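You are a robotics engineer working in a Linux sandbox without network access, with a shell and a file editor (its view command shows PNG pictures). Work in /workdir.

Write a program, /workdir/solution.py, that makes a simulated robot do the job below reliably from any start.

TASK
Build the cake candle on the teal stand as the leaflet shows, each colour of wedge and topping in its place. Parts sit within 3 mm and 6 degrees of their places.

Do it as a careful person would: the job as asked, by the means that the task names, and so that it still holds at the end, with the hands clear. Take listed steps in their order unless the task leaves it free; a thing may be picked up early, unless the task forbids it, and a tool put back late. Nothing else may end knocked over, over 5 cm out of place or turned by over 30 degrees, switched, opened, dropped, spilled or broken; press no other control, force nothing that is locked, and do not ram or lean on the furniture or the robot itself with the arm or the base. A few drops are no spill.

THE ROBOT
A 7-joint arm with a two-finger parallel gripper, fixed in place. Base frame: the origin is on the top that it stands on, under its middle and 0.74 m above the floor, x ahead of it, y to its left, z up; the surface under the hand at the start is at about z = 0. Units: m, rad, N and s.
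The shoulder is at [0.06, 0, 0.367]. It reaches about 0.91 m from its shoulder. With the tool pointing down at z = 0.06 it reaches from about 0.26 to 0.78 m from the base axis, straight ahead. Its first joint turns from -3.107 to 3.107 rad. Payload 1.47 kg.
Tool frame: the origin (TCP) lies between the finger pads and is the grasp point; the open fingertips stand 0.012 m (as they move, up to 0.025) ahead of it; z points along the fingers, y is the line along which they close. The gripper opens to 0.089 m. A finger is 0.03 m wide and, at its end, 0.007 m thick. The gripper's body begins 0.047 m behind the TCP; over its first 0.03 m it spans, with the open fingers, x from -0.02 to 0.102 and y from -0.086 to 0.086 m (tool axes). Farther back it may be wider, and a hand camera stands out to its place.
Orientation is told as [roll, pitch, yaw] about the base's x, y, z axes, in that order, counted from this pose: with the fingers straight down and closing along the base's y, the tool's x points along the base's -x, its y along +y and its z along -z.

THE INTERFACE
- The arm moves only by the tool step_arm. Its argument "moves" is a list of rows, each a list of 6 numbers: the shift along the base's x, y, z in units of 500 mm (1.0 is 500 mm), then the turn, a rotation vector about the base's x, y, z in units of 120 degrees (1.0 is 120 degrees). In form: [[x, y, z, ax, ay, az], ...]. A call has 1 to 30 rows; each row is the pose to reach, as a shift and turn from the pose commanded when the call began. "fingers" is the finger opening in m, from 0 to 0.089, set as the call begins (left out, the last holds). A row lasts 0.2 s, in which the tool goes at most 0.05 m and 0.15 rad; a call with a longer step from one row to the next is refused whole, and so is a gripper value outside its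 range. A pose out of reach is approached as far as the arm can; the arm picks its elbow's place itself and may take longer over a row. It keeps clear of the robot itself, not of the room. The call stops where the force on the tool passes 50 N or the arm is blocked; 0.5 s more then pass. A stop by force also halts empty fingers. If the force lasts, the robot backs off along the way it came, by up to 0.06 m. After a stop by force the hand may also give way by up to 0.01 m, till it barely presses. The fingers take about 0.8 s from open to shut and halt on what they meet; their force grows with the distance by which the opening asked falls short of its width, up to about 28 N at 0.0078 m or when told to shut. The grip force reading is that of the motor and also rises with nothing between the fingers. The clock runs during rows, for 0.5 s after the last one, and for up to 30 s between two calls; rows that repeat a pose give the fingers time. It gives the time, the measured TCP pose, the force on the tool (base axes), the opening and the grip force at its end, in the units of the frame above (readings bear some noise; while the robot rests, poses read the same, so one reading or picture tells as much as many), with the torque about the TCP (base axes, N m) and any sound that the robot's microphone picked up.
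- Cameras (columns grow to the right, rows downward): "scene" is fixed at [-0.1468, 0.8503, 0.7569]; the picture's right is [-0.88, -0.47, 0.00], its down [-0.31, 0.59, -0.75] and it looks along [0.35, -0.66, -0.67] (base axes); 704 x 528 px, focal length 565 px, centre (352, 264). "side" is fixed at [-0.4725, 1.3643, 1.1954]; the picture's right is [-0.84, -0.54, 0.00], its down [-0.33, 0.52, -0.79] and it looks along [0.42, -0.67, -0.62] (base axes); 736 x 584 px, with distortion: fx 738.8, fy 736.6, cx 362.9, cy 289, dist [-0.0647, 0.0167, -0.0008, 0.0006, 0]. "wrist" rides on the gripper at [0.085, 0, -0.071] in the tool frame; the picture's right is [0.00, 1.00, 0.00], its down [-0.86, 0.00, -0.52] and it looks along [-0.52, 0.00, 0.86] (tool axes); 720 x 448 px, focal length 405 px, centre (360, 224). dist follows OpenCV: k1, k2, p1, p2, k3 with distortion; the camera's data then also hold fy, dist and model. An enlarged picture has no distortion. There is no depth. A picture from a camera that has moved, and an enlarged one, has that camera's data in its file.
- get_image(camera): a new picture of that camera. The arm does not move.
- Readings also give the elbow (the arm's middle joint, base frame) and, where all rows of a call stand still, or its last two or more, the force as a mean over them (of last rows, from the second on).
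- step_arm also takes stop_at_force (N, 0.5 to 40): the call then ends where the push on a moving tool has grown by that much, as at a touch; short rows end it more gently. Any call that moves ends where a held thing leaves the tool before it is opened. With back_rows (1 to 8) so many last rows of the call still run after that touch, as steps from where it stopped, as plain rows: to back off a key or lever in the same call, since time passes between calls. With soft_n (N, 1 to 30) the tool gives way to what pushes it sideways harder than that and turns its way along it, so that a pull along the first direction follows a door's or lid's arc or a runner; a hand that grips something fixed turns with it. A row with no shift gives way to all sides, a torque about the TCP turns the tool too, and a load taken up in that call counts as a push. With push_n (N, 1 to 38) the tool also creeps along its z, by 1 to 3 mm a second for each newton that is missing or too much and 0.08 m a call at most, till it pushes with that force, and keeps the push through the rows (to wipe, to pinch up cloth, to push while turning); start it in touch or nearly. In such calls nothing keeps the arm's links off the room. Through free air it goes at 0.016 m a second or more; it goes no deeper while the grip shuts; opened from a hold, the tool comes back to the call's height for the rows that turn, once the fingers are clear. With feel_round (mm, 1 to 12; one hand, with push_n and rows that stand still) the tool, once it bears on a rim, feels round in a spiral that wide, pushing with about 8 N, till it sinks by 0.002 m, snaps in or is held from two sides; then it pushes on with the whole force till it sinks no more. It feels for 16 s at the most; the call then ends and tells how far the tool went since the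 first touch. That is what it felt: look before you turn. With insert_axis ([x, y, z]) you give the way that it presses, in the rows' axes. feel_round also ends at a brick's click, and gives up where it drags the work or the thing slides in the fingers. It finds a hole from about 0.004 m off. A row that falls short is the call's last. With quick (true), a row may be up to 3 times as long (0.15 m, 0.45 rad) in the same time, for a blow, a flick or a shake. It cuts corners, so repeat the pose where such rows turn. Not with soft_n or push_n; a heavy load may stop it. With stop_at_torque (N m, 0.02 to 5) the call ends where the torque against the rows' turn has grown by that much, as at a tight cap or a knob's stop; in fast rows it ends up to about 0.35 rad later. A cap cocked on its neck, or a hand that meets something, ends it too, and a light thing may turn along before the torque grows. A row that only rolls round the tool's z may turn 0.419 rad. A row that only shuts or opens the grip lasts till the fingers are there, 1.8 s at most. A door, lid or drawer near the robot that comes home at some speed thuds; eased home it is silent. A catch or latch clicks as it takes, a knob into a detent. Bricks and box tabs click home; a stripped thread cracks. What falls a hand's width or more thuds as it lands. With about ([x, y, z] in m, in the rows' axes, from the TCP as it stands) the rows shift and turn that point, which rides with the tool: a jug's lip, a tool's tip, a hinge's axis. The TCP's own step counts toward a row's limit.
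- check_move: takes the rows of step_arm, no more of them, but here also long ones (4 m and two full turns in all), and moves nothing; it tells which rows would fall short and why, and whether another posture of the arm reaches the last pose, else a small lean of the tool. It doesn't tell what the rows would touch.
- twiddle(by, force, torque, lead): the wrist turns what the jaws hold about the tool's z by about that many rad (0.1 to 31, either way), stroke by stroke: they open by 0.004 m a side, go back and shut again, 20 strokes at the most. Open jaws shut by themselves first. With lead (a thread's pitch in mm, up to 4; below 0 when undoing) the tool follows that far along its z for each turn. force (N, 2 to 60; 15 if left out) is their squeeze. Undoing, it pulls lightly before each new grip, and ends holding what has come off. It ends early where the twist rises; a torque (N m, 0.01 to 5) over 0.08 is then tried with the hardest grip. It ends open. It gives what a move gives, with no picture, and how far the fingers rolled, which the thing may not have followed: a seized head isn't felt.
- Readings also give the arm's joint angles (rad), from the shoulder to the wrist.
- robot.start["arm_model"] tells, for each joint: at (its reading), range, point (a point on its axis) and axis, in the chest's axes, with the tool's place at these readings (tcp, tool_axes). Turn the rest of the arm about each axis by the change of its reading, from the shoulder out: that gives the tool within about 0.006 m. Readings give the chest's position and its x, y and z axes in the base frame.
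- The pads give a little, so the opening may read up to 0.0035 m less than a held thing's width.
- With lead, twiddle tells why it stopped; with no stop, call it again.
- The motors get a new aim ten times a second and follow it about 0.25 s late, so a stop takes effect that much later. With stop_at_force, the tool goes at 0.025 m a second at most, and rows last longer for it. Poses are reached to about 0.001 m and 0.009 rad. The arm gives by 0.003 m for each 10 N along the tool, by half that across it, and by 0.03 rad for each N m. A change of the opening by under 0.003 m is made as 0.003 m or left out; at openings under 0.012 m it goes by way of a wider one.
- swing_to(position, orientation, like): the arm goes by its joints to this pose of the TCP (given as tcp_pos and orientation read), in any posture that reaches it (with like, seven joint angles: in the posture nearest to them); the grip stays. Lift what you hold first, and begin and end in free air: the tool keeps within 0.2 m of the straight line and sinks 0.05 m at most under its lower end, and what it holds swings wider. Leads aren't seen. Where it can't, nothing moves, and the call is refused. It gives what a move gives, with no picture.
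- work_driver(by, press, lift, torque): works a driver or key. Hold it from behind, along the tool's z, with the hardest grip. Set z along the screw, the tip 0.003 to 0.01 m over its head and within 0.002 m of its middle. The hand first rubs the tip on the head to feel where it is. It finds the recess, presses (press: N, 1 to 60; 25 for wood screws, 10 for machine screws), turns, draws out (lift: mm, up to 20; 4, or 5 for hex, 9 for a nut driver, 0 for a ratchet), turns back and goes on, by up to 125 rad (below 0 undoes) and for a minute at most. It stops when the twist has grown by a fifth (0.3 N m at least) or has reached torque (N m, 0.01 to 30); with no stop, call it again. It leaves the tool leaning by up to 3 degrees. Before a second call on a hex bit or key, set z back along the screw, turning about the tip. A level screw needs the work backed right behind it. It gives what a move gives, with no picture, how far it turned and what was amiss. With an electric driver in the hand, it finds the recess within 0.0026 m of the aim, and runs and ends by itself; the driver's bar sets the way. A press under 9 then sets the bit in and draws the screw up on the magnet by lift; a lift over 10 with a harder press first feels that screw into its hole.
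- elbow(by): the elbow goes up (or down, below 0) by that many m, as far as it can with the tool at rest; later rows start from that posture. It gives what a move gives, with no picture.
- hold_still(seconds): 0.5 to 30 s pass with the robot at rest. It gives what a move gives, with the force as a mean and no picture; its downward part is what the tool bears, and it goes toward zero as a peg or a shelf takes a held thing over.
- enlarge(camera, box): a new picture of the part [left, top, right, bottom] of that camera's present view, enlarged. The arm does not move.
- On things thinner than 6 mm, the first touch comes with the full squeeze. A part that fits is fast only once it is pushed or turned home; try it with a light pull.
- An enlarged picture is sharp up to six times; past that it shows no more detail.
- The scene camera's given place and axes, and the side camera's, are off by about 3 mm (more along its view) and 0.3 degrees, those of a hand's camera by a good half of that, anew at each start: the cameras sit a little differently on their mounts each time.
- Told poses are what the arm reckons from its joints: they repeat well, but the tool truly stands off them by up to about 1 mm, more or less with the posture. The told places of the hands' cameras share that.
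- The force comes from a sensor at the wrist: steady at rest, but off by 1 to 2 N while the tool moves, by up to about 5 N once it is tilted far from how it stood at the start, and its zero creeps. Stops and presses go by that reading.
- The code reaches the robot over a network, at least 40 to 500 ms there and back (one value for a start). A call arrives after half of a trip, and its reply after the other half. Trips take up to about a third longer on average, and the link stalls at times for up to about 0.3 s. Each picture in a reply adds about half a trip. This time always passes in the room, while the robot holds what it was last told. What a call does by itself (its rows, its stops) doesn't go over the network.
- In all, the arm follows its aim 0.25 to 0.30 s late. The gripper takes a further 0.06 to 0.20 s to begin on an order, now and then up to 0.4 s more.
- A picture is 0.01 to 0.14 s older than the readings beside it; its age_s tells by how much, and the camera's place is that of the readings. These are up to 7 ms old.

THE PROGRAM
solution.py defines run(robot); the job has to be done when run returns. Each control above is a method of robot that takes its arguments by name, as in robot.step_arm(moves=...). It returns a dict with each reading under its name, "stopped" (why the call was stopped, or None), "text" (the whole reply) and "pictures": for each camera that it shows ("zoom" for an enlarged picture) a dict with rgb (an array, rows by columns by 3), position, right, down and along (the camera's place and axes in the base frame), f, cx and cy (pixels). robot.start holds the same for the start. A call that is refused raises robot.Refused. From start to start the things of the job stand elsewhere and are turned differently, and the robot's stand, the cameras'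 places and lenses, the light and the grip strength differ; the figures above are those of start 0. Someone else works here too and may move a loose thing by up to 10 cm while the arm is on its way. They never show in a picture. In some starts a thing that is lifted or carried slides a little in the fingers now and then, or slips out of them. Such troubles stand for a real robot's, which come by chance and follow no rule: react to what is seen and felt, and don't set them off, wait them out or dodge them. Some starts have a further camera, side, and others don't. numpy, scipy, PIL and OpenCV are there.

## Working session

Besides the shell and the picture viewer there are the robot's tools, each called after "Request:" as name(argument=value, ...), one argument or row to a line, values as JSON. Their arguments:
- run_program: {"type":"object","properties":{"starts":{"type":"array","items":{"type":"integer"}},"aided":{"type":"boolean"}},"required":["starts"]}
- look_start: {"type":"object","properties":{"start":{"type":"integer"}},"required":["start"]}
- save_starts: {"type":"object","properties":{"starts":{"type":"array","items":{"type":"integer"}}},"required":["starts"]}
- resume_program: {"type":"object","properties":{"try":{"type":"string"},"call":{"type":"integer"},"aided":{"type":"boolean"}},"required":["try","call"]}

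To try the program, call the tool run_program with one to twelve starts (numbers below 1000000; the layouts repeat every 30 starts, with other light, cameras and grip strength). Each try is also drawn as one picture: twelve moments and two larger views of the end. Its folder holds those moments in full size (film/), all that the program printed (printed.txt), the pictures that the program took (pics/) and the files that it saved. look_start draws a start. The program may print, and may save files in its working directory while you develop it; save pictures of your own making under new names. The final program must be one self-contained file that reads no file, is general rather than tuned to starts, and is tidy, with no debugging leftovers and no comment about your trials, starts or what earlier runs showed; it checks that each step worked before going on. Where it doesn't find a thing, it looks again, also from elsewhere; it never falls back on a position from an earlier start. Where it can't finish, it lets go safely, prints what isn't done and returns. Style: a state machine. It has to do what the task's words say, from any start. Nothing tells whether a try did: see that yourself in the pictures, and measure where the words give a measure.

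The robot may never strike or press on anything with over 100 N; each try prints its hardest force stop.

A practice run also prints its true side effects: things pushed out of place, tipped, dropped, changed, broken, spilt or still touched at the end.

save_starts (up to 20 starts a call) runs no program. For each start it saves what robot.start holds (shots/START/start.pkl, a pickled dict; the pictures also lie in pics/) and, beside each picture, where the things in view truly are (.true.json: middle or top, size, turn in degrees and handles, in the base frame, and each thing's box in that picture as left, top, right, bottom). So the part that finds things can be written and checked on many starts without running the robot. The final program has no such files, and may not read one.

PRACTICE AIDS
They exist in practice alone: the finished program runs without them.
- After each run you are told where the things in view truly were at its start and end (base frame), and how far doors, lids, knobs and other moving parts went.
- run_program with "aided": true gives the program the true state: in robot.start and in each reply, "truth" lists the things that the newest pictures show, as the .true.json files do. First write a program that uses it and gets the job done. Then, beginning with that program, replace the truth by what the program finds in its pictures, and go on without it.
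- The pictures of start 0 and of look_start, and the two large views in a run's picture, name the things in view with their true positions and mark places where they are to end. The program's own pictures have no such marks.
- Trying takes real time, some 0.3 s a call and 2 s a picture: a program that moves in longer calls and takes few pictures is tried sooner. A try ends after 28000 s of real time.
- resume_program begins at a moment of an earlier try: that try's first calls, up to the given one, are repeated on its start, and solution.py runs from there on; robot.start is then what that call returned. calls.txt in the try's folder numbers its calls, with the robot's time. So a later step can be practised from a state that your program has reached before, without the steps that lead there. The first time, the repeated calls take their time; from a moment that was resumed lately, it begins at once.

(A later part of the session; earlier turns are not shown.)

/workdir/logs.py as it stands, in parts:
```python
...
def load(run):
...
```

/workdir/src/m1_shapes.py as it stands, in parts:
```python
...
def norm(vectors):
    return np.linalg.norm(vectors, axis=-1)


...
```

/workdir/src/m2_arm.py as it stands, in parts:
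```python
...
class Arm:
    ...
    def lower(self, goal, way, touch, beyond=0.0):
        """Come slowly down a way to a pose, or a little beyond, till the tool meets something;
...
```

```bash
cd /workdir; cat src/m5_plan.py
```

```text
# ---------------------------------------------------------------- keeping clear

BASE_AXIS = np.array([0.06, 0, 0])
ROOMY = 15 * MM
TIGHTEST = 0.3 * MM
RAISED_POSTURE = np.array([0, -0.25, 0, 2.05, 0, 1.35, 0])

# Balls that fill one finger, from the middle of its tip's inner edge, and the hand's body,
# from the TCP: places in millimetres and a radius.  The body's have a margin built in.
FINGER_BALLS = (
    (np.vstack([grid(span(12, 4), [3.7], [-4.3, -8]),
                grid([-12, 12], [3.7], np.arange(-12, -37, -4))]), 3.7),
    (grid([-3, 3], [7.3], np.arange(-15, -40, -6)), 6.5))
BODY_BALLS = (
    (np.vstack([grid([4], [-30, -10, 10, 30], [-69]), [(92, 0, -82), (62, 0, -100)],
                grid([-36], [-12, 12], [-96])]), 25),
    (grid([0], [-17, 17], [-100, -125, -150]), 41),
    (grid([0], [0], [-175, -205, -235]), 55))


def hand_balls(openings):
    """Groups of balls that fill the hand at each opening, in the tool's frame."""
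    openings = np.asarray(openings, float)[:, None, None]
    pad = openings / 2 * EY + fingertip(openings) * EZ
    knuckle = (42 * MM + 0.36 * openings) * EY - (38 * MM + 0.08 * openings) * EZ
    heel = pad + 9 * MM * EY - 42 * MM * EZ
    links = np.concatenate([heel, (2 * heel + knuckle) / 3, (heel + 2 * knuckle) / 3, knuckle,
                            knuckle - 16 * MM * EZ, knuckle - 32 * MM * EZ], 1)
    one_side = [(pad + places * MM, radius * MM) for places, radius in FINGER_BALLS]
    groups = [(np.concatenate([places, places * (1, -1, 1)], 1), radius)
              for places, radius in one_side + [(links, 13 * MM)]]
    return groups + [(places * MM, radius * MM) for places, radius in BODY_BALLS]


class Obstacles:
    """How much room the hand, the arm and a carried part have among the things."""

    def __init__(self, kinematics, things, foreign, sides, floor, shunned):
        """The hand has to stay within the sides of a footprint and over a floor."""
        self.kinematics, self.things, self.shunned = kinematics, things, shunned
        self.sides, self.floor = sides, floor
        self.tree = KDTree(np.vstack([place(t.frame, t.kind.cloud) for t in things] + [foreign]),
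                           balanced_tree=False, compact_nodes=False)

    def gaps(self, centres, radius):
        gaps = self.tree.query(centres, eps=0.02, distance_upper_bound=radius + ROOMY)[0] - radius
        lowest = centres[..., 2].min(-1) - radius - self.floor
        return np.minimum.reduce([gaps.min(-1), lowest + np.clip(lowest - MM, -MM, 3 * MM),
                                  -outside(self.sides, centres).max(-1) - radius,
                                  np.full(len(centres), ROOMY)])

    def hand_room(self, tools, openings):
        return np.min([self.gaps(tools[:, None, :3, 3] + places @ np.swapaxes(
            tools[:, :3, :3], 1, 2), radius) for places, radius in hand_balls(
                np.broadcast_to(openings, len(tools)))], 0)

    def arm_room(self, joints):
        points = self.kinematics.forward(joints)[1]
        shares = np.linspace(0, 1, 7)[:, None]
        forearm = points[:, None, 3] * (1 - shares) + points[:, None, 5] * shares
        return self.gaps(np.concatenate([forearm, points[:, None, 6]], 1), 70 * MM)

    def visit(self, tools, ways, openings):
        """Room for going straight from the end of each way to its pose, at the narrow and
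        the wide opening there; and the postures at the ways' ends."""
        room = self.hand_room(tools, openings[0])
        for tool in self.shunned:
            room[(norm(tools[:, :3, 3] - tool[:3, 3]) < 20 * MM)
                 & (np.sum(tools[:, :3, :3] * tool[:3, :3], (1, 2)) > 2.9)] = -1
        joints = np.zeros((len(tools), 7))
        for share in (0, 0.1, 0.25, 0.45, 0.7, 1):
            fit = np.flatnonzero(room > TIGHTEST)
            if not len(fit):
                break
            poses = shifted(tools[fit], share * ways[fit])
            room[fit] = np.minimum(room[fit], self.hand_room(poses, openings[1][fit]))
            if share in (0, 1):
                joints[fit], good = self.kinematics.solve(poses, joints[fit] if share else None)
                room[fit] = np.where(good, np.minimum(room[fit], self.arm_room(joints[fit])), -1)
        return room, joints

    def swing_is_clear(self, start, end, opening, load):
        """Whether the arm can go by its joints between two postures."""
        steps = int(np.abs(end - start).max() / 0.03) + 5
        joints = np.linspace(start, end, steps)
        tools = self.kinematics.forward(joints)[0]
        room = np.minimum(self.hand_room(tools, opening), self.arm_room(joints))
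        if load is not None:
            room = np.minimum(room, self.gaps(place(tools, load), 0))
        places = tools[:, :3, 3]
        needed = np.minimum(room[0] + 0.03 * norm(places - places[0]),
                            room[-1] + 0.03 * norm(places - places[-1])) - 3 * MM
        sinks = places[:, 2].min() < min(places[0, 2], places[-1, 2]) - 0.04
        return not sinks and np.all(room >= np.minimum(needed, 12 * MM))

    def retreats(self, joints):
        """Postures that take the hand farther and farther up and away from a posture."""
        tool = self.kinematics.forward(joints[None])[0]
        lifted, good = self.kinematics.solve(
            np.vstack([shifted(tool, height * EZ) for height in (0.05, 0.12)]), [joints] * 2)
        ways = [[], *([stop] for stop in lifted[good])]
        for share in (0.3, 0.6, 1):
            raised = joints + share * (RAISED_POSTURE - joints) * (0, 1, 1, 1, 1, 1, 0)
            ways += [[raised], [*lifted[good][-1:], raised]]
        return ways

    def route(self, start, end, opening, load):
        """Postures by which the arm gets to a posture, rising no more than it must."""
        @functools.cache
        def clear(first, second):
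            return self.swing_is_clear(np.array(first), np.array(second), opening, load)

        ways = itertools.product(enumerate(self.retreats(start)), enumerate(self.retreats(end)))
        for (_, out), (_, back) in sorted(ways, key=lambda way: way[0][0] + way[1][0]):
            legs = list(itertools.pairwise([start, *out, *back[::-1], end]))
            if all(clear(tuple(a), tuple(b)) for a, b in legs):
                return [stop for a, b in legs for stop in np.linspace(
                    a, b, int(np.max(np.abs(b - a) / (1.1, 1, 1, 1, 1.6, 1.6, 7))) + 2)[1:]]
        return None


def crowding(room):
    """The cost of working with so little room."""
    return np.where(room > TIGHTEST, (np.maximum(6 * MM - room, 0) / (3 * MM)) ** 2, np.inf)


def effort(joints, present):
    """The cost of a posture: far to go, or near the ends of the wrist's range."""
    return (0.1 * norm(joints - present) + 0.3 * np.maximum(np.abs(joints[:, 4]) - 1.2, 0)
            + 2 * np.maximum(np.abs(joints[:, 6]) - 2.6, 0))


# ---------------------------------------------------------------- planning a transfer

PICK_HOVER = 65 * MM
RELEASE_GAP = 9 * MM
TOPPING_WAISTS = {"strawberry": (18, 22.9), "blueberry": (17.8, 20), "cream swirl": (15.5, 23.4)}


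@dataclass
class Goal:
    """Where a part may be let go, from how high above, at what cost, and how far it then drops."""
    frame: np.ndarray
    hover: float
    cost: float = 0.0
    drop: float = 0.0


@dataclass
class Transfer:
    """How to take a part: the tool's frame in the part's, and the way out from there."""
    grasp: np.ndarray
    width: float
    opening: float
    way: np.ndarray
    joints: np.ndarray
    goal: Goal
    cost: float


def pinches(part):
    """Where two flat pads can hold a part: middle and axis in its frame, width and cost."""
    kind, up = part.kind, part.frame[2, :3]
    level = [unit(np.cross(up, np.cross(heading(a), up))) for a in circle(24)]
    if kind.family == "wedge":
        found = [((0.25, 0, 30), EX, 48, 0), ((0.25, 0, 35.5), EX, 48, 0.7)]
        for side in (1, -1):
            found.append(((2.2, -8 * side, 28), heading(119.5 * side * DEG), 57.4, 1))
        if not part.upright:
            found = [((0.25, 0, 20), EX, 48, 0), ((5, 0, 20), EZ, 40, 0)]
    elif kind.family == "flower":
        found = [((0, 0, 7), heading(a), 35, 0) for a in circle(12)[:6]]
    else:
        height, width = TOPPING_WAISTS.get(kind.name, (60 if part.upright else 40, 42))
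        axes = level[:12] if part.upright else [unit(np.cross(up, EZ))]
        if kind.name == "blueberry" and not part.upright:
            axes = [turn(a * up) @ axes[0] for a in span(75 * DEG, 15 * DEG)]
        found = [((0, 0, height), axis, width, 2 * abs(axis[2])) for axis in axes]
    return [(np.array(middle) * MM, way * axis, width * MM, cost)
            for middle, axis, width, cost in found if abs(axis @ up) < 0.5 for way in (1, -1)]


def grasps(part):
    """Ways to hold a part: tool frames in the part's frame, widths and costs."""
    depths = {"wedge": ((10, 0), (4.5, 0.6)), "candle": ((10, 0),), "flower": ((4, 0),),
              "topping": ((7.5, 0), (6, 0.2), (4.5, 0.9))}[part.kind.family]
    leans = np.array([0, 10, 20, 32, 45, 60]) * DEG
    options = [(way * lean, across * MM, depth * MM,
                cost + (lean / (30 * DEG)) ** 2 + 0.6 * (across / 6) ** 2)
               for lean in leans for way in ((1, -1) if lean else (1,))
               for across in (0, -5, 5, -10, 10) for depth, cost in depths]
    lean, across, depth, costs = np.array(options).T
    found = []
    for middle, axis, width, cost in pinches(part):
        down = unit(np.cross(axis, np.cross(axis, part.frame[2, :3])))
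        frames = np.tile(np.eye(4), (len(options), 1, 1))
        frames[:, :3, :3] = np.c_[np.cross(axis, down), axis, down] @ turn(lean[:, None] * EY)
        frames[:, :3, 3] = (middle - across[:, None] * frames[:, :3, 0]
                            - (fingertip(width) - depth)[:, None] * frames[:, :3, 2])
        corners = place(np.linalg.inv(frames), part.kind.corners)
        on_pad = (np.abs(corners[..., 0]) < 16 * MM) & (corners[..., 2] < fingertip(width))
        fits = ~np.any(on_pad & (np.abs(corners[..., 1]) > width / 2 + MM)
                       | (corners[..., 2] < -42 * MM), 1)
        found.append((frames[fits], np.full(fits.sum(), width), costs[fits] + cost))
    return [np.concatenate(column) for column in zip(*found)] if found else [np.zeros(0)] * 3


def distinct(rows):
    """The first of each group of like rows, and each row's group."""
    _, firsts, groups = np.unique(np.round(rows, 4) + 0.0, axis=0, return_index=True,
                                  return_inverse=True)
    return firsts, groups.ravel()


def pick_costs(obstacles, part, tools, widths, present):
    """For tool poses on a part: the cost, opening, way out and posture of the best visit."""
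    best = (np.full(len(tools), np.inf), np.zeros(len(tools)), np.zeros((len(tools), 3)),
            np.zeros((len(tools), 7)))
    corners = place(part.frame, part.kind.corners)
    overhangs = [t for t in obstacles.things if t.kind.family in ("stand", "robot")
                 and KDTree(t.kind.cloud[::5, :2]).query(
                     place(np.linalg.inv(t.frame), part.middle)[:2])[0] < 0.08]
    for slanted, gap, extra in ((0, 16, 0), (0, 7, 1), (1, 16, 0.5), (1, 7, 1.5)):
        rows = np.flatnonzero(best[0] > extra + 0.5)
        if slanted and corners[:, 2].min() > 3 * MM or not len(rows):
            continue
        ways = PICK_HOVER * (-tools[rows, :3, 2] if slanted else np.tile(EZ, (len(rows), 1)))
        openings = widths[rows] + gap * MM
        room, joints = obstacles.visit(tools[rows], ways, (widths[rows], openings))
        costs = extra + crowding(room) + effort(joints, present)
        firsts, groups = distinct(ways)
        swept = corners + np.multiply.outer(ways[firsts], (0.12, 0.2, 0.3, 0.45, 0.7, 1)
                                            ).swapaxes(1, 2)[:, :, None]
        caught = np.any([t.holds(swept).any((1, 2)) for t in overhangs]
                        + [np.zeros(len(firsts), bool)], 0)
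        better = (costs < best[0][rows]) & ~caught[groups]
        for column, values in zip(best, (costs, openings, ways, joints)):
            column[rows[better]] = values[better]
    return best


def set_down_costs(obstacles, tools, hovers, widths, known):
    """The cost of visiting tool poses at goals; `known` keeps the ones worked out so far."""
    keys = [row.tobytes() for row in np.round(
        np.c_[tools[:, :3].reshape(-1, 12), hovers, widths], 4) + 0.0]
    rows = np.array(list({key: k for k, key in enumerate(keys) if key not in known}.values()))
    if len(rows):
        room, joints = obstacles.visit(tools[rows], hovers[rows, None] * EZ,
                                       (widths[rows], widths[rows] + RELEASE_GAP))
        known.update(zip([keys[k] for k in rows], crowding(room) + effort(joints, joints)))
    return np.array([known[key] for key in keys])


def plan_transfer(obstacles, part, goals, present):
    """The cheapest way to take a part and set it down at one of the goals, or None."""
    frames, widths, costs = grasps(part)
    if not len(frames) or not goals:
        return None
    goal_frames = np.array([goal.frame for goal in goals])
    goal_costs, hovers = np.array([(goal.cost, goal.hover) for goal in goals]).T
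    leans = np.arccos(np.clip(-frames[:, :3, 2] @ goal_frames[:, 2, :3].T, -1, 1))
    floors = np.where(leans < 88 * DEG, costs[:, None] + goal_costs + (leans / (45 * DEG)) ** 2,
                      np.inf)
    order = np.argsort(floors.min(1), kind="stable")[:np.isfinite(floors.min(1)).sum()]
    best, least, known = None, np.inf, {}
    for rows in (order[chunk] for chunk in chunks(len(order), 120)):
        if 1.5 * floors[rows[0]].min() + 0.8 > least:
            break
        picks, openings, ways, joints = pick_costs(obstacles, part, part.frame @ frames[rows],
                                                   widths[rows], present)
        sums = floors[rows] + picks[:, None]
        pairs = np.argsort(sums, None)[:min(np.isfinite(sums).sum(), 3000)]
        for chunk in chunks(len(pairs), 300):
            pick, goal = np.unravel_index(pairs[chunk], sums.shape)
            if sums[pick[0], goal[0]] + 0.3 > least:
                break
            totals = sums[pick, goal] + set_down_costs(
                obstacles, goal_frames[goal] @ frames[rows[pick]], hovers[goal],
                widths[rows[pick]], known)
            k = totals.argmin()
            if totals[k] < least:
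                least = totals[k]
                best = Transfer(frames[rows[pick[k]]], widths[rows[pick[k]]], openings[pick[k]],
                                ways[pick[k]], joints[pick[k]], goals[goal[k]], least)
    return best


def camera_tools(targets, directions, distance, rolls=12):
    """Tool poses that show each target above the fingers, from each direction."""
    tools = []
    for target, direction in itertools.product(targets, directions):
        across = unit(np.cross(direction, EX + 0.01 * EY))
        camera = pose(target + distance * direction,
                      np.c_[across, np.cross(across, direction), -direction])
        tools += [camera @ pose(rotation=turn(roll * EZ) @ turn(-7 * DEG * EX))
                  for roll in circle(rolls)]
    return np.array(tools) @ np.linalg.inv(CAMERA)


def coverage(tools, points, things):
    """For each tool pose and point: how well its camera shows the point, from 0 to 1."""
    cameras = tools @ CAMERA
    right, down, depth = np.moveaxis(place(np.linalg.inv(cameras), points), -1, 0)
    firsts, groups = distinct(cameras[:, :3, 3])
    hidden = np.array([screened(eye, things, points) for eye in cameras[firsts, :3, 3]])
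    inside = (np.abs(right) < 0.8 * depth) & (down > -0.5 * depth) & (down < 0.35 * depth)
    return (inside & ~hidden[groups]) / (1 + (np.hypot(depth, right) / 0.7) ** 6)


def leaning(lean, bearings):
    """Directions that lean so far from straight up."""
    return [np.cos(lean) * EZ + np.sin(lean) * heading(b) for b in bearings]
```

```bash
cd /workdir; cat src/m6_scene.py
```

```text
# ---------------------------------------------------------------- what is where

HOVERS = {"wedge": 60 * MM, "candle": 60 * MM, "topping": 45 * MM, "flower": 45 * MM}
SETTLED = freedom((1.5 * MM * EX, 1.5 * MM * EY), (0.03 * EZ,))


@dataclass(eq=False)
class Part(Thing):
    """A part of the kit, with the views that show it where it is now."""
    views: list = field(default_factory=list)
    tries: int = 0
    looks: int = 0

    def remember(self, view):
        """Keep the nearest views, one from each direction."""
        kept = []
        for other in best_views([view] + self.views, self.middle, 9):
            if all(self.parallax(other, each) > 15 * DEG for each in kept):
                kept.append(other)
        self.views = kept[:4]

    def parallax(self, first, second):
        return np.arccos(min(unit(first.eye - self.middle) @ unit(second.eye - self.middle), 1))

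    def close_views(self):
        return [view for view in self.views if norm(view.eye - self.middle) < 0.26]

    @property
    def sure(self):
        """Whether it has been seen well enough to tell how it lies."""
        if self.kind.family != "topping":
            return True
        views = self.views if self.upright else self.close_views()
        return bool(self.close_views()) and any(
            self.parallax(*pair) > 35 * DEG for pair in itertools.combinations(views, 2))


@dataclass(eq=False)
class Slot:
    """A place in the cake: on the stand, or on the part in the slot that carries it."""
    step: int
    kind: Kind
    frame: np.ndarray
    carrier: "Slot" = None
    part: Part = None
    tries: int = 0


def leaflet_slots():
    """The cake as the leaflet shows it, with the stand's -y towards the reader."""
    slots = []
    sectors = 2 * [("pink", "strawberry"), ("brown", "cream swirl"), ("yellow", "blueberry")]
    for k, (colour, topping) in enumerate(sectors):
        frame = flat_pose(0, 0, STAND_FLOOR, (60 * k - 90) * DEG) @ pose(WEDGE_RADIUS * EX)
        wedge = Slot(2 + k // 3, KINDS[colour + " wedge"], frame)
        slots += [wedge, Slot(5, KINDS[topping], pose(WEDGE_HOLE - PEG_LENGTH * EZ), wedge)]
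    candle = Slot(4, KINDS["candle"], pose(STAND_FLOOR * EZ))
    return slots + [candle, Slot(6, KINDS["flower"], pose(CANDLE_HEIGHT * EZ), candle)]


class Scene:
    """What the robot believes to be where."""

    def __init__(self):
        self.robot = Thing(ROBOT, np.eye(4))
        self.stand = self.leaflet = self.rack = None
        self.parts = []
        self.slots = leaflet_slots()
        self.clutter = Clutter()
        cells = square(0.88, 0.04) + BASE_AXIS + 10 * MM * EZ
        self.cells = cells[(norm(cells - BASE_AXIS) < 0.9) & (cells[:, 0] > -0.15)]
        self.sightings = np.zeros(len(self.cells))

    def fixtures(self):
        return [t for t in (self.robot, self.leaflet, self.stand, self.rack) if t]

    def things(self, without=None):
        return [t for t in self.fixtures() + self.parts if t is not without]

    def seated(self):
        return [slot.part for slot in self.slots if slot.part]

    def loose(self, kind=None):
        return [p for p in self.parts if p not in self.seated() and kind in (None, p.kind)]

    def lacking(self, kind):
        return kind.count - sum(part.kind is kind for part in self.parts)

    def seat(self, slot):
        """Where the part of a slot belongs."""
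        return (slot.carrier.part if slot.carrier else self.stand).frame @ slot.frame

    def misfit(self, slot, part):
        """How far a part is shifted and turned from a slot."""
        seat = part.kind.twin(self.seat(slot), part.frame)
        return norm(part.middle - place(seat, part.kind.middle)), angle_between(seat, part.frame)

    def bounds(self, visited):
        """The sides within which there is no wall: round the table as far as it has been seen
        and where the hand has been, open towards the reader."""
        sides = footprint(np.vstack([self.clutter.bare, ROBOT.corners, visited]))
        if not self.leaflet:
            return sides
        back, foot = self.leaflet.frame[:2, 1], self.leaflet.frame[:2, 3]
        return np.vstack([sides[sides[:, :2] @ back > -0.8],
                          np.r_[back, -back @ foot - WALL_BEHIND_LEAFLET]])

    # -- taking in pictures

    def map_table(self, view):
        self.clutter.find_table(view, self.things())
        self.sightings += coverage(view.tool[None], self.cells, self.fixtures())[0]

    def carve(self, views):
        tall = [t for t in (self.robot, self.leaflet) if t]
        for view in views:
            self.clutter.carve(view, [t for t in self.things() if t not in tall], tall)

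    def find_fixtures(self, views):
        if not self.stand:
            self.stand = next(iter(find(STAND, views, [self.robot], 1)), None)
        if self.stand:
            self.leaflet = find_leaflet(views, self.stand) or self.leaflet

    def discover(self, views):
        """Look in views for the parts whose places aren't known."""
        for kind in KINDS.values():
            if self.lacking(kind):
                for thing in find(kind, views, self.things(), self.lacking(kind)):
                    self.parts.append(Part(kind, thing.frame, best_views(views, thing.middle)))
                    D("found", self.parts[-1])  #D

    def presence(self, thing, view):
        """True or False where a view tells whether a thing is still in its place, else None."""
        if view.depth(thing.middle) > 0.6 or not view.frames(view.project(thing.middle), -60):
            return None
        sights, scores = match(thing.kind, thing.frame, [view],
                               beside(self.things(thing), thing.middle), square(3 * MM, 1.5 * MM))
        best = np.argmax(sights * scores)
        if sights[best, 0] > 0.3 and scores[best, 0] > 0.55:
            return True
        return False if sights.min() > 0.6 and scores.max() < 0.3 else None

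    def observe(self, view, held=None):
        """Keep up with loose parts that have been moved, and with the clutter."""
        for part in self.loose():
            there = part is held or self.presence(part, view)
            if there is False:
                D("gone", part)  #D
                self.forget(part)
            elif there is None:
                self.follow(part, view)
            elif part is not held:
                part.remember(view)
        self.discover([view])
        self.map_table(view)
        self.carve([view])

    def follow(self, part, view):
        """Move a part that is out of sight to where a stray one like it shows close by."""
        if self.lacking(part.kind) or view.depth(part.middle) > 0.4:
            return
        for thing in find(part.kind, [view], self.things(), 1):
            if norm(thing.middle - part.middle) < 0.11:
                D("moved", part, thing)  #D
                part.frame, part.views = thing.frame, [view]

    def forget(self, part):
        """Give up a part's place; the table round it is then worth seeing again."""
        self.parts.remove(part)
        self.sightings *= 1 - np.exp(-(norm(self.cells - part.middle) / 0.25) ** 4)

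    def relocate(self, part, view):
        """Fit a loose part anew with a close view; tells whether it is still there."""
        others = self.things(part)
        part.remember(view)
        for views in ([view, *(v for v in part.views if v is not view)], [view]):
            thing, score = locate(part.kind, part.middle, views, others, 9 * MM,
                                  max(part.level, 0), [part.frame])
            D("relocate", len(views), round(score, 2), thing)  #D
            if score > 0.5 and agreement(*match(part.kind, thing.frame, [view],
                                                beside(others, thing.middle)))[0] > 0.45:
                part.frame, part.views = part.kind.twin(thing.frame, part.frame), views
                return True
        self.forget(part)
        return False

    def move_stand(self, frame):
        """Move the stand and all that is on it."""
        motion = frame @ np.linalg.inv(self.stand.frame)
        for thing in [self.stand] + self.seated():
            thing.frame = motion @ thing.frame

    def fit_cake(self, view):
        """Fit the stand with its wedges as they show from where the hand is now."""
        self.move_stand(shifted(self.stand.frame, -self.stand.frame[2, 3] * EZ))
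        body = [self.stand] + [part for part in self.seated() if part.kind.family == "wedge"]
        copies = [Thing(thing.kind, thing.frame) for thing in body]
        others = beside([t for t in self.things() if t not in body], self.stand.middle)
        quality = refine(copies, [view], others, freedom((MM * EX, MM * EY, 0.2 * MM * EZ)))
        D("cake", round(quality, 2), (copies[0].middle - self.stand.middle) / MM, copies[0])  #D
        self.move_stand(copies[0].frame)

    def refind_stand(self, view):
        """Find the stand and its turn near its last place; tells whether it is there."""
        frame, score = best_match(STAND, [self.stand.frame], [view], (), square(0.12, 3 * MM),
                                  slack=2.5 * MM)
        D("refind", round(score, 2), (frame - self.stand.frame)[:3, 3] / MM)  #D
        if score < 0.4:
            return False
        self.move_stand(frame)
        self.fit_cake(view)
        wedges = [slot.part for slot in self.slots if slot.part and slot.kind.family == "wedge"]
        if wedges:
            frames = [self.stand.frame @ flat_pose(0, 0, 0, a) for a in span(80 * DEG, DEG)]
            local = [np.linalg.inv(self.stand.frame) @ wedge.frame for wedge in wedges]
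            scores = np.array([sum(agreement(*match(wedge.kind, frame @ seat, [view]))[0]
                                   for wedge, seat in zip(wedges, local)) for frame in frames])
            self.move_stand(frames[int(np.median(np.flatnonzero(scores > scores.max() - 0.05)))])
        else:
            facing = yaw_of(self.leaflet.frame)
            yaw = facing + wrap(rib_bearing(self.stand, [view]) - facing, 60 * DEG)
            self.stand.frame = flat_pose(*self.stand.frame[:3, 3], yaw)
        return True

    def fit_seated(self, part, views):
        quality = refine([part], views, beside(self.things(part), part.middle), SETTLED)
        D("seated", round(quality, 2), part)  #D

    # -- where a part can go

    def slot_goals(self, slot):
        drops = (0, 2.5 * MM) if slot.kind.family == "topping" else (0,)
        return [Goal(self.seat(slot) @ flat_pose(0, 0, drop, spin), HOVERS[slot.kind.family],
                     drop / (1.2 * MM), drop)
                for spin in circle(slot.kind.turns or 24) for drop in drops]

    def free_spots(self, part, count=6):
        """Spots of bare table with much room round them, within easy reach."""
        cells = self.clutter.bare[self.clutter.over_table(self.clutter.bare, 0.08)]
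        others = self.things(part)
        filled = np.vstack([place(t.frame, t.kind.cloud[::4]) for t in others]
                           + [self.clutter.foreign(others)])
        room = KDTree(filled[:, :2]).query(cells[:, :2])[0]
        behind = (cells - self.leaflet.frame[:3, 3]) @ self.leaflet.frame[:3, 1]
        merit = (np.minimum(room, 0.12) - 0.05 * norm(cells - self.stand.middle)
                 - 0.5 * np.maximum(np.abs(norm(cells - BASE_AXIS) - 0.47) - 0.1, 0))
        merit[(room < part.kind.radius + 15 * MM) | (behind > 0)] = -np.inf
        spots = []
        while len(spots) < count and np.isfinite(merit).any():
            spots.append((cells[merit.argmax()], 30 * (0.12 - merit.max())))
            merit[norm(cells - spots[-1][0]) < 0.07] = -np.inf
        return spots

    def table_goals(self, part, rotation, cost=0.0, drop=0.0):
        """Goals on free table for a part that is turned so, with any yaw."""
        return [Goal(part.kind.resting(spot, turn(yaw * EZ) @ rotation, drop),
                     HOVERS[part.kind.family], cost + crowded, drop)
                for spot, crowded in self.free_spots(part) for yaw in circle(12)]

    def staging_goals(self, part):
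        """Goals short of the cake, from which a part is easier to take there."""
        return self.table_goals(part, part.frame[:3, :3])
```

```bash
cd /workdir; cat src/m7_job.py src/dev_wrap.py build.sh
```

```text
# ---------------------------------------------------------------- the state machine

class State(enum.Enum):
    SURVEY = enum.auto()     # find the stand, the leaflet and the parts
    ALIGN = enum.auto()      # measure where the stand is and how it is turned
    CHOOSE = enum.auto()     # pick the next part and plan its transfer
    INSPECT = enum.auto()    # look at it from another side to tell how it lies
    SEARCH = enum.auto()     # look for a part that is missing
    APPROACH = enum.auto()   # go over the part and look at it again
    GRIP = enum.auto()       # take it and lift it
    CARRY = enum.auto()      # bring it over its goal, measure both
    SET_DOWN = enum.auto()   # lower it till it touches
    RELEASE = enum.auto()    # let go and rise
    CHECK = enum.auto()      # see where it has ended
    RETIRE = enum.auto()     # take the hand away and report
    DONE = enum.auto()


TRIES_PER_SLOT = 9
MOST_SEARCHES = 24
LOOKING_HEIGHT = 0.38
TOUCH = 4.0


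class Job:
    """Each state is the method of its name, which returns the next state."""

    def __init__(self, robot):
        self.robot = robot
        self.arm = Arm(robot)
        self.kinematics = Kinematics(robot.start)
        self.scene = Scene()
        self.mount = np.eye(4)
        self.shunned = []       # tool poses that the arm failed to reach
        self.bumps = np.zeros((0, 3))       # where the hand has met something unseen
        self.first_reach = np.vstack([place(self.arm.tool, places.reshape(-1, 3))
                                      for places, _ in hand_balls([FULLY_OPEN])])
        self.searches = 0
        self.slot = None        # the slot that the present transfer fills, if it fills one
        self.part = None
        self.transfer = None
        self.held = None        # the part's frame in the tool's, while it is held
        self.landings = 0

    def run(self):
        state = State.SURVEY
        while state is not State.DONE:
            D("--", state.name)  #D
            state = getattr(self, state.name.lower())()

    # -- moving and looking

    def obstacles(self, without=None):
        scene = self.scene
        return Obstacles(self.kinematics, scene.things(without),
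                         np.vstack([scene.clutter.foreign(scene.things()), self.bumps]),
                         scene.bounds(self.first_reach), 0 if scene.leaflet else 0.28,
                         self.shunned)

    def travel(self, goal):
        """Go round the obstacles to a tool pose; tells whether the tool got there."""
        joints, good = self.kinematics.solve(goal[None])
        carrying = self.held is not None
        load = place(self.held, self.part.kind.cloud[::6]) if carrying else None
        route = good[0] and self.obstacles(self.part if carrying else None).route(
            self.arm.joints, joints[0], self.arm.opening, load)
        if not route:
            D("no route", good)  #D
            return False
        stops = [*self.kinematics.forward(np.array(route))[0][:-1], goal]
        for stop, posture in zip(stops, route):
            before, joints = self.arm.aim, self.arm.joints
            if not self.arm.swing(stop, posture):
                if self.arm.bumped:
                    ahead = shifted(self.arm.tool, 0.02 * unit((stop - before)[:3, 3]))
                    self.bumps = np.vstack([self.bumps, place(ahead, BODY_BALLS[0][0] * MM),
                                            ahead[:3, 3]])
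                    self.arm.swing(before, joints)
                return False
        return True

    def look(self):
        picture = self.robot.get_image(camera="wrist")["pictures"]["wrist"]
        return View(picture, self.mount, self.arm.tool, self.arm.opening)

    def look_from(self, tools, costs):
        """A view from the cheapest of the tool poses that the arm can get to, or None."""
        obstacles = self.obstacles()
        joints, good = self.kinematics.solve(tools)
        room = np.minimum(obstacles.hand_room(tools, self.arm.opening), obstacles.arm_room(joints))
        usable = np.flatnonzero(good & (room > 12 * MM) & np.isfinite(costs))
        for k in usable[np.argsort((costs + effort(joints, self.arm.joints))[usable])][:8]:
            if self.travel(tools[k]):
                return self.look()
        return None

    def look_over(self, centre, directions, distance):
        """A view of as much as may be of the table that has been seen least round a centre."""
        scene = self.scene
        wanted = np.exp(-(norm(scene.cells - centre) / 0.55) ** 4) * 0.3 ** scene.sightings
        if scene.leaflet:
            ahead = place(np.linalg.inv(scene.leaflet.frame), scene.cells)[:, 1]
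            wanted *= ahead < WALL_BEHIND_LEAFLET
        wanted *= ~screened(centre + 5 * EZ, scene.fixtures(), scene.cells) + 0.0
        targets = np.unique(np.round(scene.cells[np.argsort(-wanted)[:300]] / 0.12), axis=0) * 0.12
        tools = camera_tools(targets, directions, distance, 8)
        tools = tools[norm((tools[:, :3, 3] - centre)[:, :2]) < 0.55]
        gains = coverage(tools, scene.cells, scene.fixtures()) @ wanted
        return self.look_from(tools, 6 - 6 * gains / max(gains.max(), 1e-9))

    def look_at(self, thing, distance, lean, apart=()):
        """A view of a thing from about so far aslant, unlike the given views."""
        directions = [EZ] + [d for slant in (15, 30, 45) for d in leaning(slant * DEG, circle(12))]
        tools = camera_tools([thing.middle], directions, distance)
        rays = unit((tools @ CAMERA)[:, :3, 3] - thing.middle)
        costs = ((np.arccos(np.minimum(rays[:, 2], 1)) - lean) / (20 * DEG)) ** 2
        for view in apart:
            costs += 3 * np.maximum(rays @ unit(view.eye - thing.middle), 0) ** 3
        shown = coverage(tools, place(thing.frame, thing.kind.corners[::3]),
                         [t for t in self.scene.things(thing) if t not in self.scene.seated()])
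        return self.look_from(tools, costs + 6 * (1 - shown.mean(1)))

    def holding(self):
        return abs(self.arm.opening - self.transfer.width) < 4.5 * MM

    def hover(self):
        """The tool's pose over the part that it is to take."""
        return shifted(self.part.frame @ self.transfer.grasp, self.transfer.way)

    # -- the states

    def survey(self):
        scene, arm = self.scene, self.arm
        arm.slide(shifted(arm.aim, max(LOOKING_HEIGHT - arm.aim[2, 3], 0) * EZ))
        start, views, gauges = arm.aim[:3, 3] * (1, 1, 0), [self.look()], []
        scene.map_table(views[0])
        while len(views) < (7 if scene.leaflet else 16):
            view = self.look_over(scene.stand.middle if scene.stand else start,
                                  [EZ] + leaning(20 * DEG, circle(6)), 0.52)
            if not view:
                break
            views.append(view)
            if not gauges:
                for opening in (0.048, 0.02):
                    arm.fingers(opening)
                    gauges.append(self.look())
                arm.fingers(FULLY_OPEN)
            self.mount = calibrate(views + gauges)
            scene.find_fixtures(views)
            scene.map_table(view)
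            D("survey", view.eye, scene.stand, scene.leaflet)  #D
        if not scene.leaflet:
            print("The stand and the leaflet were not found.")
            return State.RETIRE
        scene.rack = find_rack(views, scene.things())
        scene.discover(views)
        scene.carve(views)
        return State.ALIGN

    def align(self):
        views = []
        for distance in (0.3, 0.42, 0.5):
            view = self.look_at(self.scene.stand, distance, 0, views)
            if view and self.scene.refind_stand(view):
                self.scene.observe(view)
                return State.CHOOSE
            views += [view] if view else []
        print("The stand is not to be seen any more.")
        return State.RETIRE

    def choose(self):
        scene = self.scene
        unfilled = [slot for slot in scene.slots if not slot.part]
        if not unfilled:
            return State.RETIRE
        step = min(slot.step for slot in unfilled)
        slots = [s for s in unfilled if s.step == step and s.tries < TRIES_PER_SLOT]
        pairs = [(slot, part) for slot in slots for part in scene.loose(slot.kind)]
        if not pairs:
            return State.SEARCH if slots else State.RETIRE
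        slot, self.part = min(pairs, key=lambda pair: (pair[1].tries // 2, not pair[1].upright))
        if not self.part.sure and self.part.looks < 4:
            return State.INSPECT
        slot.tries += 1
        self.part.tries += 1
        obstacles = self.obstacles(self.part)
        self.slot = slot
        self.transfer = plan_transfer(obstacles, self.part, scene.slot_goals(slot),
                                      self.arm.joints)
        if not self.transfer or self.transfer.cost > 11:
            self.slot = None
            self.transfer = plan_transfer(obstacles, self.part, scene.staging_goals(self.part),
                                          self.arm.joints)
        D("plan", self.part, self.slot and scene.slots.index(slot), self.transfer)  #D
        return State.APPROACH if self.transfer else State.CHOOSE

    def inspect(self):
        part = self.part
        part.looks += 1
        self.arm.fingers(FULLY_OPEN)
        view = self.look_at(part, 0.18, 35 * DEG, part.close_views() or part.views[:1])
        if view:
            self.scene.relocate(part, view)
            self.scene.observe(view)
        return State.CHOOSE

    def search(self):
        scene = self.scene
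        self.searches += 1
        if self.searches > MOST_SEARCHES:
            return State.RETIRE
        self.arm.fingers(FULLY_OPEN)
        slant = (20, 40)[self.searches % 2] * DEG
        view = self.look_over(scene.stand.middle, [EZ] + leaning(slant, circle(6)), 0.4)
        if view:
            scene.observe(view)
        return State.CHOOSE

    def approach(self):
        scene, part, transfer = self.scene, self.part, self.transfer
        self.arm.fingers(transfer.opening)
        if not self.travel(self.hover()):
            self.shunned.append(part.frame @ transfer.grasp)
            return State.CHOOSE
        view = self.look()
        there = scene.relocate(part, view)
        scene.observe(view)
        if not there or part not in scene.parts:
            return State.CHOOSE
        near = (norm((self.hover() - self.arm.aim)[:3, 3]) < 10 * MM
                and angle_between(self.hover(), self.arm.aim) < 12 * DEG)
        room = self.obstacles(part).visit(
            (part.frame @ transfer.grasp)[None], transfer.way[None],
            np.array([[transfer.width], [transfer.opening]]))[0][0]
        D("near", near, "room", room / MM)  #D
        return State.GRIP if near and room > TIGHTEST else State.CHOOSE

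    def grip(self):
        arm, part, transfer = self.arm, self.part, self.transfer
        tool = part.frame @ transfer.grasp
        arm.slide(self.hover())
        if arm.lower(tool, transfer.way, TOUCH + 1) > 2 * MM:
            self.shunned.append(tool)
            arm.slide(shifted(arm.aim, transfer.way))
            return State.CHOOSE
        arm.fingers(0)
        D("grip", arm.opening / MM, transfer.width / MM, (arm.tool - tool)[:3, 3] / MM)  #D
        if not self.holding():
            arm.fingers(max(transfer.opening, arm.opening + RELEASE_GAP))
            arm.slide(shifted(arm.aim, transfer.way))
            part.views = []
            return State.CHOOSE
        self.held = np.linalg.inv(arm.tool) @ part.frame
        self.held[1, 3] = np.linalg.inv(transfer.grasp)[1, 3]
        self.landings = 0
        arm.slide(shifted(arm.aim, transfer.way))
        return State.CARRY

    def lose_part(self):
        """The part has left the fingers."""
        print("The", self.part.kind.name, "slipped out of the fingers.")
        self.part.frame = shifted(self.arm.tool, -self.arm.tool[2, 3] * EZ) @ self.held
        self.scene.forget(self.part)
        self.held = None
        return State.SEARCH

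    def landing(self):
        """The tool's pose that puts the held part at its goal."""
        goal = self.transfer.goal
        frame = shifted(self.scene.seat(self.slot), goal.drop * EZ) if self.slot else goal.frame
        return self.part.kind.twin(frame, goal.frame) @ np.linalg.inv(self.held)

    def measure_held(self, view):
        """Fit the part between the fingers, where it may have slid."""
        part, tool = self.part, view.tool
        x, y, z = tool[:3, :3].T
        part.frame = tool @ self.held
        score = agreement(*match(part.kind, part.frame, [view], view.fingers, held=True))[0]
        D("held", round(score, 2), part)  #D

    def carry(self):
        scene, slot = self.scene, self.slot
        above = shifted(self.landing(), self.transfer.goal.hover * EZ)
        arrived = self.holding() and self.travel(above)
        if not self.holding():
            return self.lose_part()
        if not arrived:
            self.shunned.append(self.landing())
            print("No way to the goal.")
            return State.RETIRE
        view = self.look()
        self.measure_held(view)
        scene.observe(view, self.part)
        if slot:
            scene.fit_cake(view)
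        return State.SET_DOWN

    def set_down(self):
        arm, goal = self.arm, self.transfer.goal
        landing = self.landing()
        arm.slide(shifted(landing, goal.hover * EZ))
        short = arm.lower(landing, goal.hover * EZ, TOUCH, 0 if goal.drop else 1.5 * MM)
        D("short", short / MM, (arm.tool - landing)[:3, 3] / MM)  #D
        if not self.holding():
            return self.lose_part()
        self.landings += 1
        if short > 3 * MM and self.landings < 3:
            arm.slide(shifted(landing, goal.hover * EZ), 0.05)
            return State.CARRY
        return State.RELEASE

    def release(self):
        arm, part, goal = self.arm, self.part, self.transfer.goal
        part.frame = shifted(self.landing() @ self.held, -goal.drop * EZ)
        part.views = []
        self.held = None
        arm.fingers(self.transfer.width + RELEASE_GAP)
        arm.slide(shifted(arm.aim, goal.hover * EZ), 0.06)
        return State.CHECK

    def check(self):
        scene, slot, part = self.scene, self.slot, self.part
        view = self.look()
        if not slot:
            scene.relocate(part, view)
        else:
            scene.fit_cake(view)
            slot.part = part
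            part.frame = part.kind.twin(part.frame, scene.seat(slot))
            scene.fit_seated(part, [view])
            shift, angle = scene.misfit(slot, part)
            D("misfit", shift / MM, angle / DEG, scene.presence(part, view))  #D
        scene.observe(view)
        return State.CHOOSE

    def retire(self):
        arm = self.arm
        if self.scene.stand:
            self.look_at(self.scene.stand, 0.35, 0)
        for slot in self.scene.slots:
            if not slot.part:
                print(f"Not done: a {slot.kind.name} of step {slot.step} is not in its place.")
        return State.DONE


def run(robot):
    Job(robot).run()


# ================= dev only
import pickle as _pk, time as _time, traceback as _tb
_TRUE={'pink wax cake wedge':'pink wedge','brown wax cake wedge':'brown wedge','yellow wax cake wedge':'yellow wedge','wax strawberry':'strawberry','wax blueberry':'blueberry','wax cream swirl':'cream swirl','cream centre candle':'candle','purple wax flower':'flower','topping rack':'rack','leaflet':'leaflet'}
_T={'truth':[],'out':None,'n':0,'pic':0,'t0':_time.process_time()}
def _name(t): return 'stand' if 'stand' in t['name'] else _TRUE.get(t['name'])
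def _fmt(x):
    if isinstance(x,Thing):
        c=place(x.frame,(x.kind.corners.min(0)+x.kind.corners.max(0))/2)
        s='<%s %s t%.0f y%.0f'%(x.kind.name,np.round(c*1000).astype(int).tolist(),tilt_of(x.frame)/DEG,(yaw_of(x.frame) if x.upright else bearing(x.frame[:3,2]))/DEG)
        T=[t for t in _T['truth'] if _name(t)==x.kind.name]
        if T:
            t=min(T,key=lambda t:norm(t['centre']-c)); s+=' ERR %s t%.0f'%(np.round((c-t['centre'])*1000,1).tolist(),t['tilt'])
            if x.kind.turns or x.kind.family in('stand','leaflet'): s+=' dy%.1f'%(wrap(yaw_of(x.frame)-t['yaw']*DEG,2*np.pi/(x.kind.turns or 1))/DEG)
        return s+'>'
    if isinstance(x,Transfer):
        G=x.goal.frame@x.grasp
        return '<cost%.1f w%.0f op%.0f way%.0f place%.0f goal %s t%.0f drop%.1f>'%(x.cost,x.width*1e3,x.opening*1e3,np.arccos(x.way[2]/norm(x.way))/DEG,180-tilt_of(G)/DEG,np.round(x.goal.frame[:3,3]*1e3).astype(int).tolist(),tilt_of(x.goal.frame)/DEG,x.goal.drop*1e3)
    if isinstance(x,np.ndarray): return str(np.round(x,2 if x.dtype!=bool else 0).tolist()) if x.dtype!=bool else str(x.tolist())
    if isinstance(x,(float,np.floating)): return '%.2f'%x
    return str(x)
def D(*a):
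    if a[0]=='held' and 'log' in _T: _T['log'][_T['last']][2]['held']=(a[2].kind.name,a[2].frame.copy())
    if _T['out']: _T['out'].write('%4d p%-3d %5.0fs '%(_T['n'],_T['pic'],_time.process_time()-_T['t0'])+' '.join(map(_fmt,a))+'\n'); _T['out'].flush()
class _Rec:
    def __init__(s,r):
        s._r=r; s.Refused=r.Refused; s.start={k:v for k,v in r.start.items() if k!='truth'}; s.log=[('start',{},s._slim(r.start))]
    def _slim(s,r):
        r=dict(r)
        if r.get('pictures'): r['pictures']={k:{a:(cv2.imencode('.png',b)[1] if a=='rgb' else b) for a,b in p.items()} for k,p in r['pictures'].items()}
        return r
    def __getattr__(s,name):
        def call(**kw):
            _T['n']+=1
            try: r=getattr(s._r,name)(**kw)
            except s.Refused as e: s.log.append((name,kw,str(e))); D('REFUSED',name,e); raise
            s.log.append((name,kw,s._slim(r)))
            if r.get('pictures'): _T['pic']+=1; _T['truth']=r.get('truth') or []; _T['last']=len(s.log)-1; _T['log']=s.log
            if r.get('stopped') and not(kw.get('stop_at_force')): D('STOPPED',name,r['stopped'])
            return {k:v for k,v in r.items() if k!='truth'}
        return call
_run=run
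def run(robot):
    _T['out']=open('trace.txt','w'); rec=_Rec(robot)
    try: _run(rec)
    except Exception: D(_tb.format_exc()); print(_tb.format_exc()[-600:])
    finally:
        try:
            for cam in ('scene','wrist'): rec.get_image(camera=cam)
        except Exception: pass
        _pk.dump(rec.log,open('log.pkl','wb'))
#!/bin/bash
# build.sh: lib.py + dev solution.py ; build.sh final: clean solution.py
cd /workdir; cat src/m[0-9]*.py src/dev_wrap.py > lib.py
if [ "$1" = final ]; then cat src/m[0-9]*.py | grep -v '#D$' > solution.py; else cp lib.py solution.py; fi
python3 -m py_compile solution.py
```

```bash
cd /workdir; ls runs; ls runs/009_start60; cat runs/009_start60/printed.txt | head -40; cat logs.py replay.py ed.py; python3 - <<E
import pickle
L=pickle.load(open('runs/009_start60/log.pkl','rb'))
for t in L[-2][2]['truth']: print(t)
E
```

```text
003_start0
004_start0
005_start1
006_start1
007_start31
008_start35
008_start37
008_start40
008_start44
008_start46
008_start48
008_start49
008_start54
009_start60
009_start62
calls.txt
film
film.png
log.pkl
pics
printed.txt
solution.py
trace.txt
from dev import *
from lib import _name,_TRUE
from scipy.spatial.transform import Rotation
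def load(run):
    log=pickle.load(open(f'runs/{run}/log.pkl','rb')); out=[]; last=log[0][2]
    for n,(name,kw,r) in enumerate(log[1:],1):
        if isinstance(r,str): continue
        if 'tcp_pos' in r: last=r
        for k,p in (r.get('pictures') or {}).items():
            tool=pose(last['tcp_pos'],Rotation.from_euler('xyz',last['orientation']).as_matrix()@TOOL_DOWN)
            out.append(dict(n=n,cam=k,raw=p,tool=tool,opening=last['opening'],truth=r.get('truth') or [],grip=last['grasp_force']))
    return out
def pic(d): return {**d['raw'],'rgb':cv2.imdecode(d['raw']['rgb'],1)}
def view(d,mount=np.eye(4)): return View(pic(d),mount,d['tool'],d['opening'])
def mount_of(P): return calibrate([view(d) for d in P[:8]])
def tthings(d):
    out=[]
    for t in d['truth']:
        n=_name(t)
        if n is None: continue
        kind={'stand':STAND,'rack':RACK,'leaflet':LEAFLET}.get(n) or KINDS[n]
        f=flat_pose(*t['centre'],t['yaw']*DEG)@pose(-(kind.corners.min(0)+kind.corners.max(0))/2)
        if t['tilt']<3:
            lv=np.array([0,.03,.0611,.1]); k=np.argmin(abs(lv-f[2,3]))
            if abs(lv[k]-f[2,3])<.0015: f[2,3]=lv[k]
        th=Thing(kind,f); th.tilt=t['tilt']; out.append(th)
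    return out
"""replay(run, upto): runs that try's own solution.py against its log till call upto; returns (module, job)"""
import pickle,importlib.util,cv2,numpy as np
class Stop(Exception): pass
class Fake:
    class Refused(Exception): pass
    def __init__(s,log,upto): s.log=log; s.n=0; s.upto=upto; s.start=s._fat(log[0][2])
    def _fat(s,r):
        r=dict(r)
        if r.get('pictures'): r['pictures']={k:{**p,'rgb':cv2.imdecode(p['rgb'],1)} for k,p in r['pictures'].items()}
        return r
    def __getattr__(s,name):
        def call(**kw):
            s.n+=1
            if s.n>s.upto: s.last=(name,kw); raise Stop
            n,k,r=s.log[s.n]; assert n==name,(s.n,n,name)
            if isinstance(r,str): raise s.Refused(r)
            return s._fat(r)
        return call
def replay(run,upto,path=None):
    import sys
    sp=importlib.util.spec_from_file_location('sol',path or f'runs/{run}/solution.py'); m=importlib.util.module_from_spec(sp); sys.modules['sol']=m; sp.loader.exec_module(m)
    f=Fake(pickle.load(open(f'runs/{run}/log.pkl','rb')),upto); j=m.Job(f)
    try: j.run()
    except Stop: pass
    return m,j
def sub(p,*pairs):
    p='/workdir/src/'+p; s=open(p).read()
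    for a,b in zip(pairs[::2],pairs[1::2]):
        assert a in s,(p,a[:80]); s=s.replace(a,b)
    open(p,'w').write(s)
def cut(p,start,end,new):
    p='/workdir/src/'+p; s=open(p).read(); a=s.index(start); b=s.index(end,a) if end else len(s)
    open(p,'w').write(s[:a]+new+s[b:])
{'name': 'pink wax cake wedge', 'centre': [0.223, 0.181, 0.054], 'size': [0.048, 0.066, 0.047], 'yaw': 179.0, 'tilt': 0, 'foot_top_z': [0.03, 0.077]}
{'name': 'wax strawberry', 'centre': [0.218, 0.181, 0.079], 'size': [0.023, 0.022, 0.035], 'yaw': 101.0, 'tilt': 0, 'foot_top_z': [0.061, 0.096]}
{'name': 'brown wax cake wedge', 'centre': [0.246, 0.139, 0.054], 'size': [0.048, 0.066, 0.047], 'yaw': -120.0, 'tilt': 0, 'foot_top_z': [0.03, 0.077]}
{'name': 'wax cream swirl', 'centre': [0.291, 0.22, 0.082], 'size': [0.024, 0.023, 0.033], 'yaw': -149.0, 'tilt': 47, 'foot_top_z': [0.06, 0.104]}
{'name': 'yellow wax cake wedge', 'centre': [0.295, 0.14, 0.054], 'size': [0.048, 0.066, 0.047], 'yaw': -60.0, 'tilt': 0, 'foot_top_z': [0.03, 0.077]}
{'name': 'wax blueberry', 'centre': [0.243, 0.225, 0.074], 'size': [0.021, 0.02, 0.027], 'yaw': 94.0, 'tilt': 0, 'foot_top_z': [0.061, 0.088]}
{'name': 'pink wax cake wedge', 'centre': [0.318, 0.181, 0.054], 'size': [0.048, 0.066, 0.047], 'yaw': 1.0, 'tilt': 0, 'foot_top_z': [0.03, 0.077]}
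{'name': 'wax strawberry', 'centre': [0.323, 0.18, 0.079], 'size': [0.023, 0.022, 0.035], 'yaw': -157.0, 'tilt': 0, 'foot_top_z': [0.061, 0.096]}
{'name': 'brown wax cake wedge', 'centre': [0.295, 0.22, 0.054], 'size': [0.048, 0.066, 0.047], 'yaw': 59.0, 'tilt': 0, 'foot_top_z': [0.03, 0.077]}
{'name': 'wax cream swirl', 'centre': [0.242, 0.134, 0.078], 'size': [0.024, 0.023, 0.033], 'yaw': 17.0, 'tilt': 0, 'foot_top_z': [0.061, 0.094]}
{'name': 'yellow wax cake wedge', 'centre': [0.246, 0.22, 0.054], 'size': [0.048, 0.066, 0.047], 'yaw': 121.0, 'tilt': 0, 'foot_top_z': [0.03, 0.077]}
{'name': 'wax blueberry', 'centre': [0.297, 0.134, 0.074], 'size': [0.021, 0.02, 0.027], 'yaw': 95.0, 'tilt': 0, 'foot_top_z': [0.061, 0.088]}
{'name': 'cream centre candle', 'centre': [0.27, 0.18, 0.075], 'size': [0.042, 0.042, 0.09], 'yaw': -139.0, 'tilt': 0, 'foot_top_z': [0.03, 0.12]}
{'name': 'purple wax flower', 'centre': [0.269, 0.18, 0.105], 'size': [0.035, 0.035, 0.013], 'yaw': -30.0, 'tilt': 0, 'foot_top_z': [0.098, 0.111]}
{'name': 'teal cake stand', 'centre': [0.27, 0.18, 0.018], 'size': [0.16, 0.16, 0.036], 'yaw': -90.0, 'tilt': 0, 'foot_top_z': [0.0, 0.036]}
{'name': 'topping rack', 'centre': [0.41, -0.02, 0.009], 'size': [0.3, 0.04, 0.018], 'yaw': -90.0, 'tilt': 0, 'foot_top_z': [0.0, 0.018]}
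```

```bash
cd /workdir; cat > score.py <<'E'
"""score.py RUNPREFIX: end state of aided runs against the leaflet + trace summary"""
import sys,glob,pickle,re,collections,numpy as np
def wrap(a,p): return (a+p/2)%p-p/2
def score(T):
    st=[t for t in T if 'stand' in t['name']]
    if not st: return 'no stand in truth'
    st=st[0]; c=np.array(st['centre'][:2]); bad=[]; worst=0; wa=0
    want=[]
    for k,(col,top,z) in enumerate(2*[('pink','strawberry',.079),('brown','swirl',.078),('yellow','blueberry',.074)]):
        a=np.radians(st['yaw']+60*k-90); h=np.array([np.cos(a),np.sin(a)])
        want+=[(col+' wax',np.r_[c+.047*h,.054],np.degrees(a),360),(top,np.r_[c+.053*h,z],0,0)]
    want+=[('centre candle',np.r_[c,.075],0,0),('flower',np.r_[c,.105],st['yaw'],60)]
    for n,p,yaw,per in want:
        C=[t for t in T if n in t['name']]
        if not C: bad.append(n+' unseen'); continue
        t=min(C,key=lambda t:np.linalg.norm(t['centre']-p)); d=np.linalg.norm(t['centre']-p)*1e3
        a=max(abs(wrap(t['yaw']-yaw,per)) if per else 0,t['tilt'])
        if d>3 or a>6: bad.append('%s %.1fmm %.0fdeg'%(n,d,a))
        else: worst=max(worst,d); wa=max(wa,a)
    return ('OK' if not bad else 'BAD '+'; '.join(bad))+' (worst %.1fmm %.0fdeg)'%(worst,wa)
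if __name__=='__main__':
  for pre in sys.argv[1:]:
    for r in sorted(glob.glob(f'runs/{pre}*')):
        try: L=pickle.load(open(r+'/log.pkl','rb'))
        except Exception as e: print(r,e); continue
        T=[]
        for e in L[-2:]:
            for t in (e[2].get('truth') or []) if isinstance(e[2],dict) else []:
                if t not in T: T.append(t)
        tr=open(r+'/trace.txt').read(); c=collections.Counter(re.findall(r'-- (\w+)',tr))
        clock=[e[2]['clock'] for e in L if isinstance(e[2],dict) and 'clock' in e[2]][-1]
        print(r[5:],'L%d'%(int(r.split('start')[1])%30),score(T) if T else '-','|',' '.join(f'{k[:5].lower()}{c[k]}' for k in ('ALIGN','INSPECT','SEARCH','APPROACH','GRIP','CARRY','RELEASE') ),'stop%d ref%d'%(tr.count('STOPPED'),tr.count('REFUSED')),'TB'*('Traceback' in tr),'%ds'%clock,tr.split('\n')[-2].split()[2] if 'Traceback' not in tr else '')
E
python3 score.py 009; ./build.sh
```

```text
009_start60 L0 BAD swirl 9.0mm 47deg (worst 1.7mm 1deg) | align1 inspe0 searc0 appro23 grip16 carry27 relea16 stop0 ref0  742s 84s
009_start62 L2 BAD swirl 105.8mm 0deg; flower 428.6mm 26deg (worst 2.2mm 0deg) | align1 inspe0 searc12 appro21 grip13 carry14 relea12 stop4 ref0  609s 92s
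```

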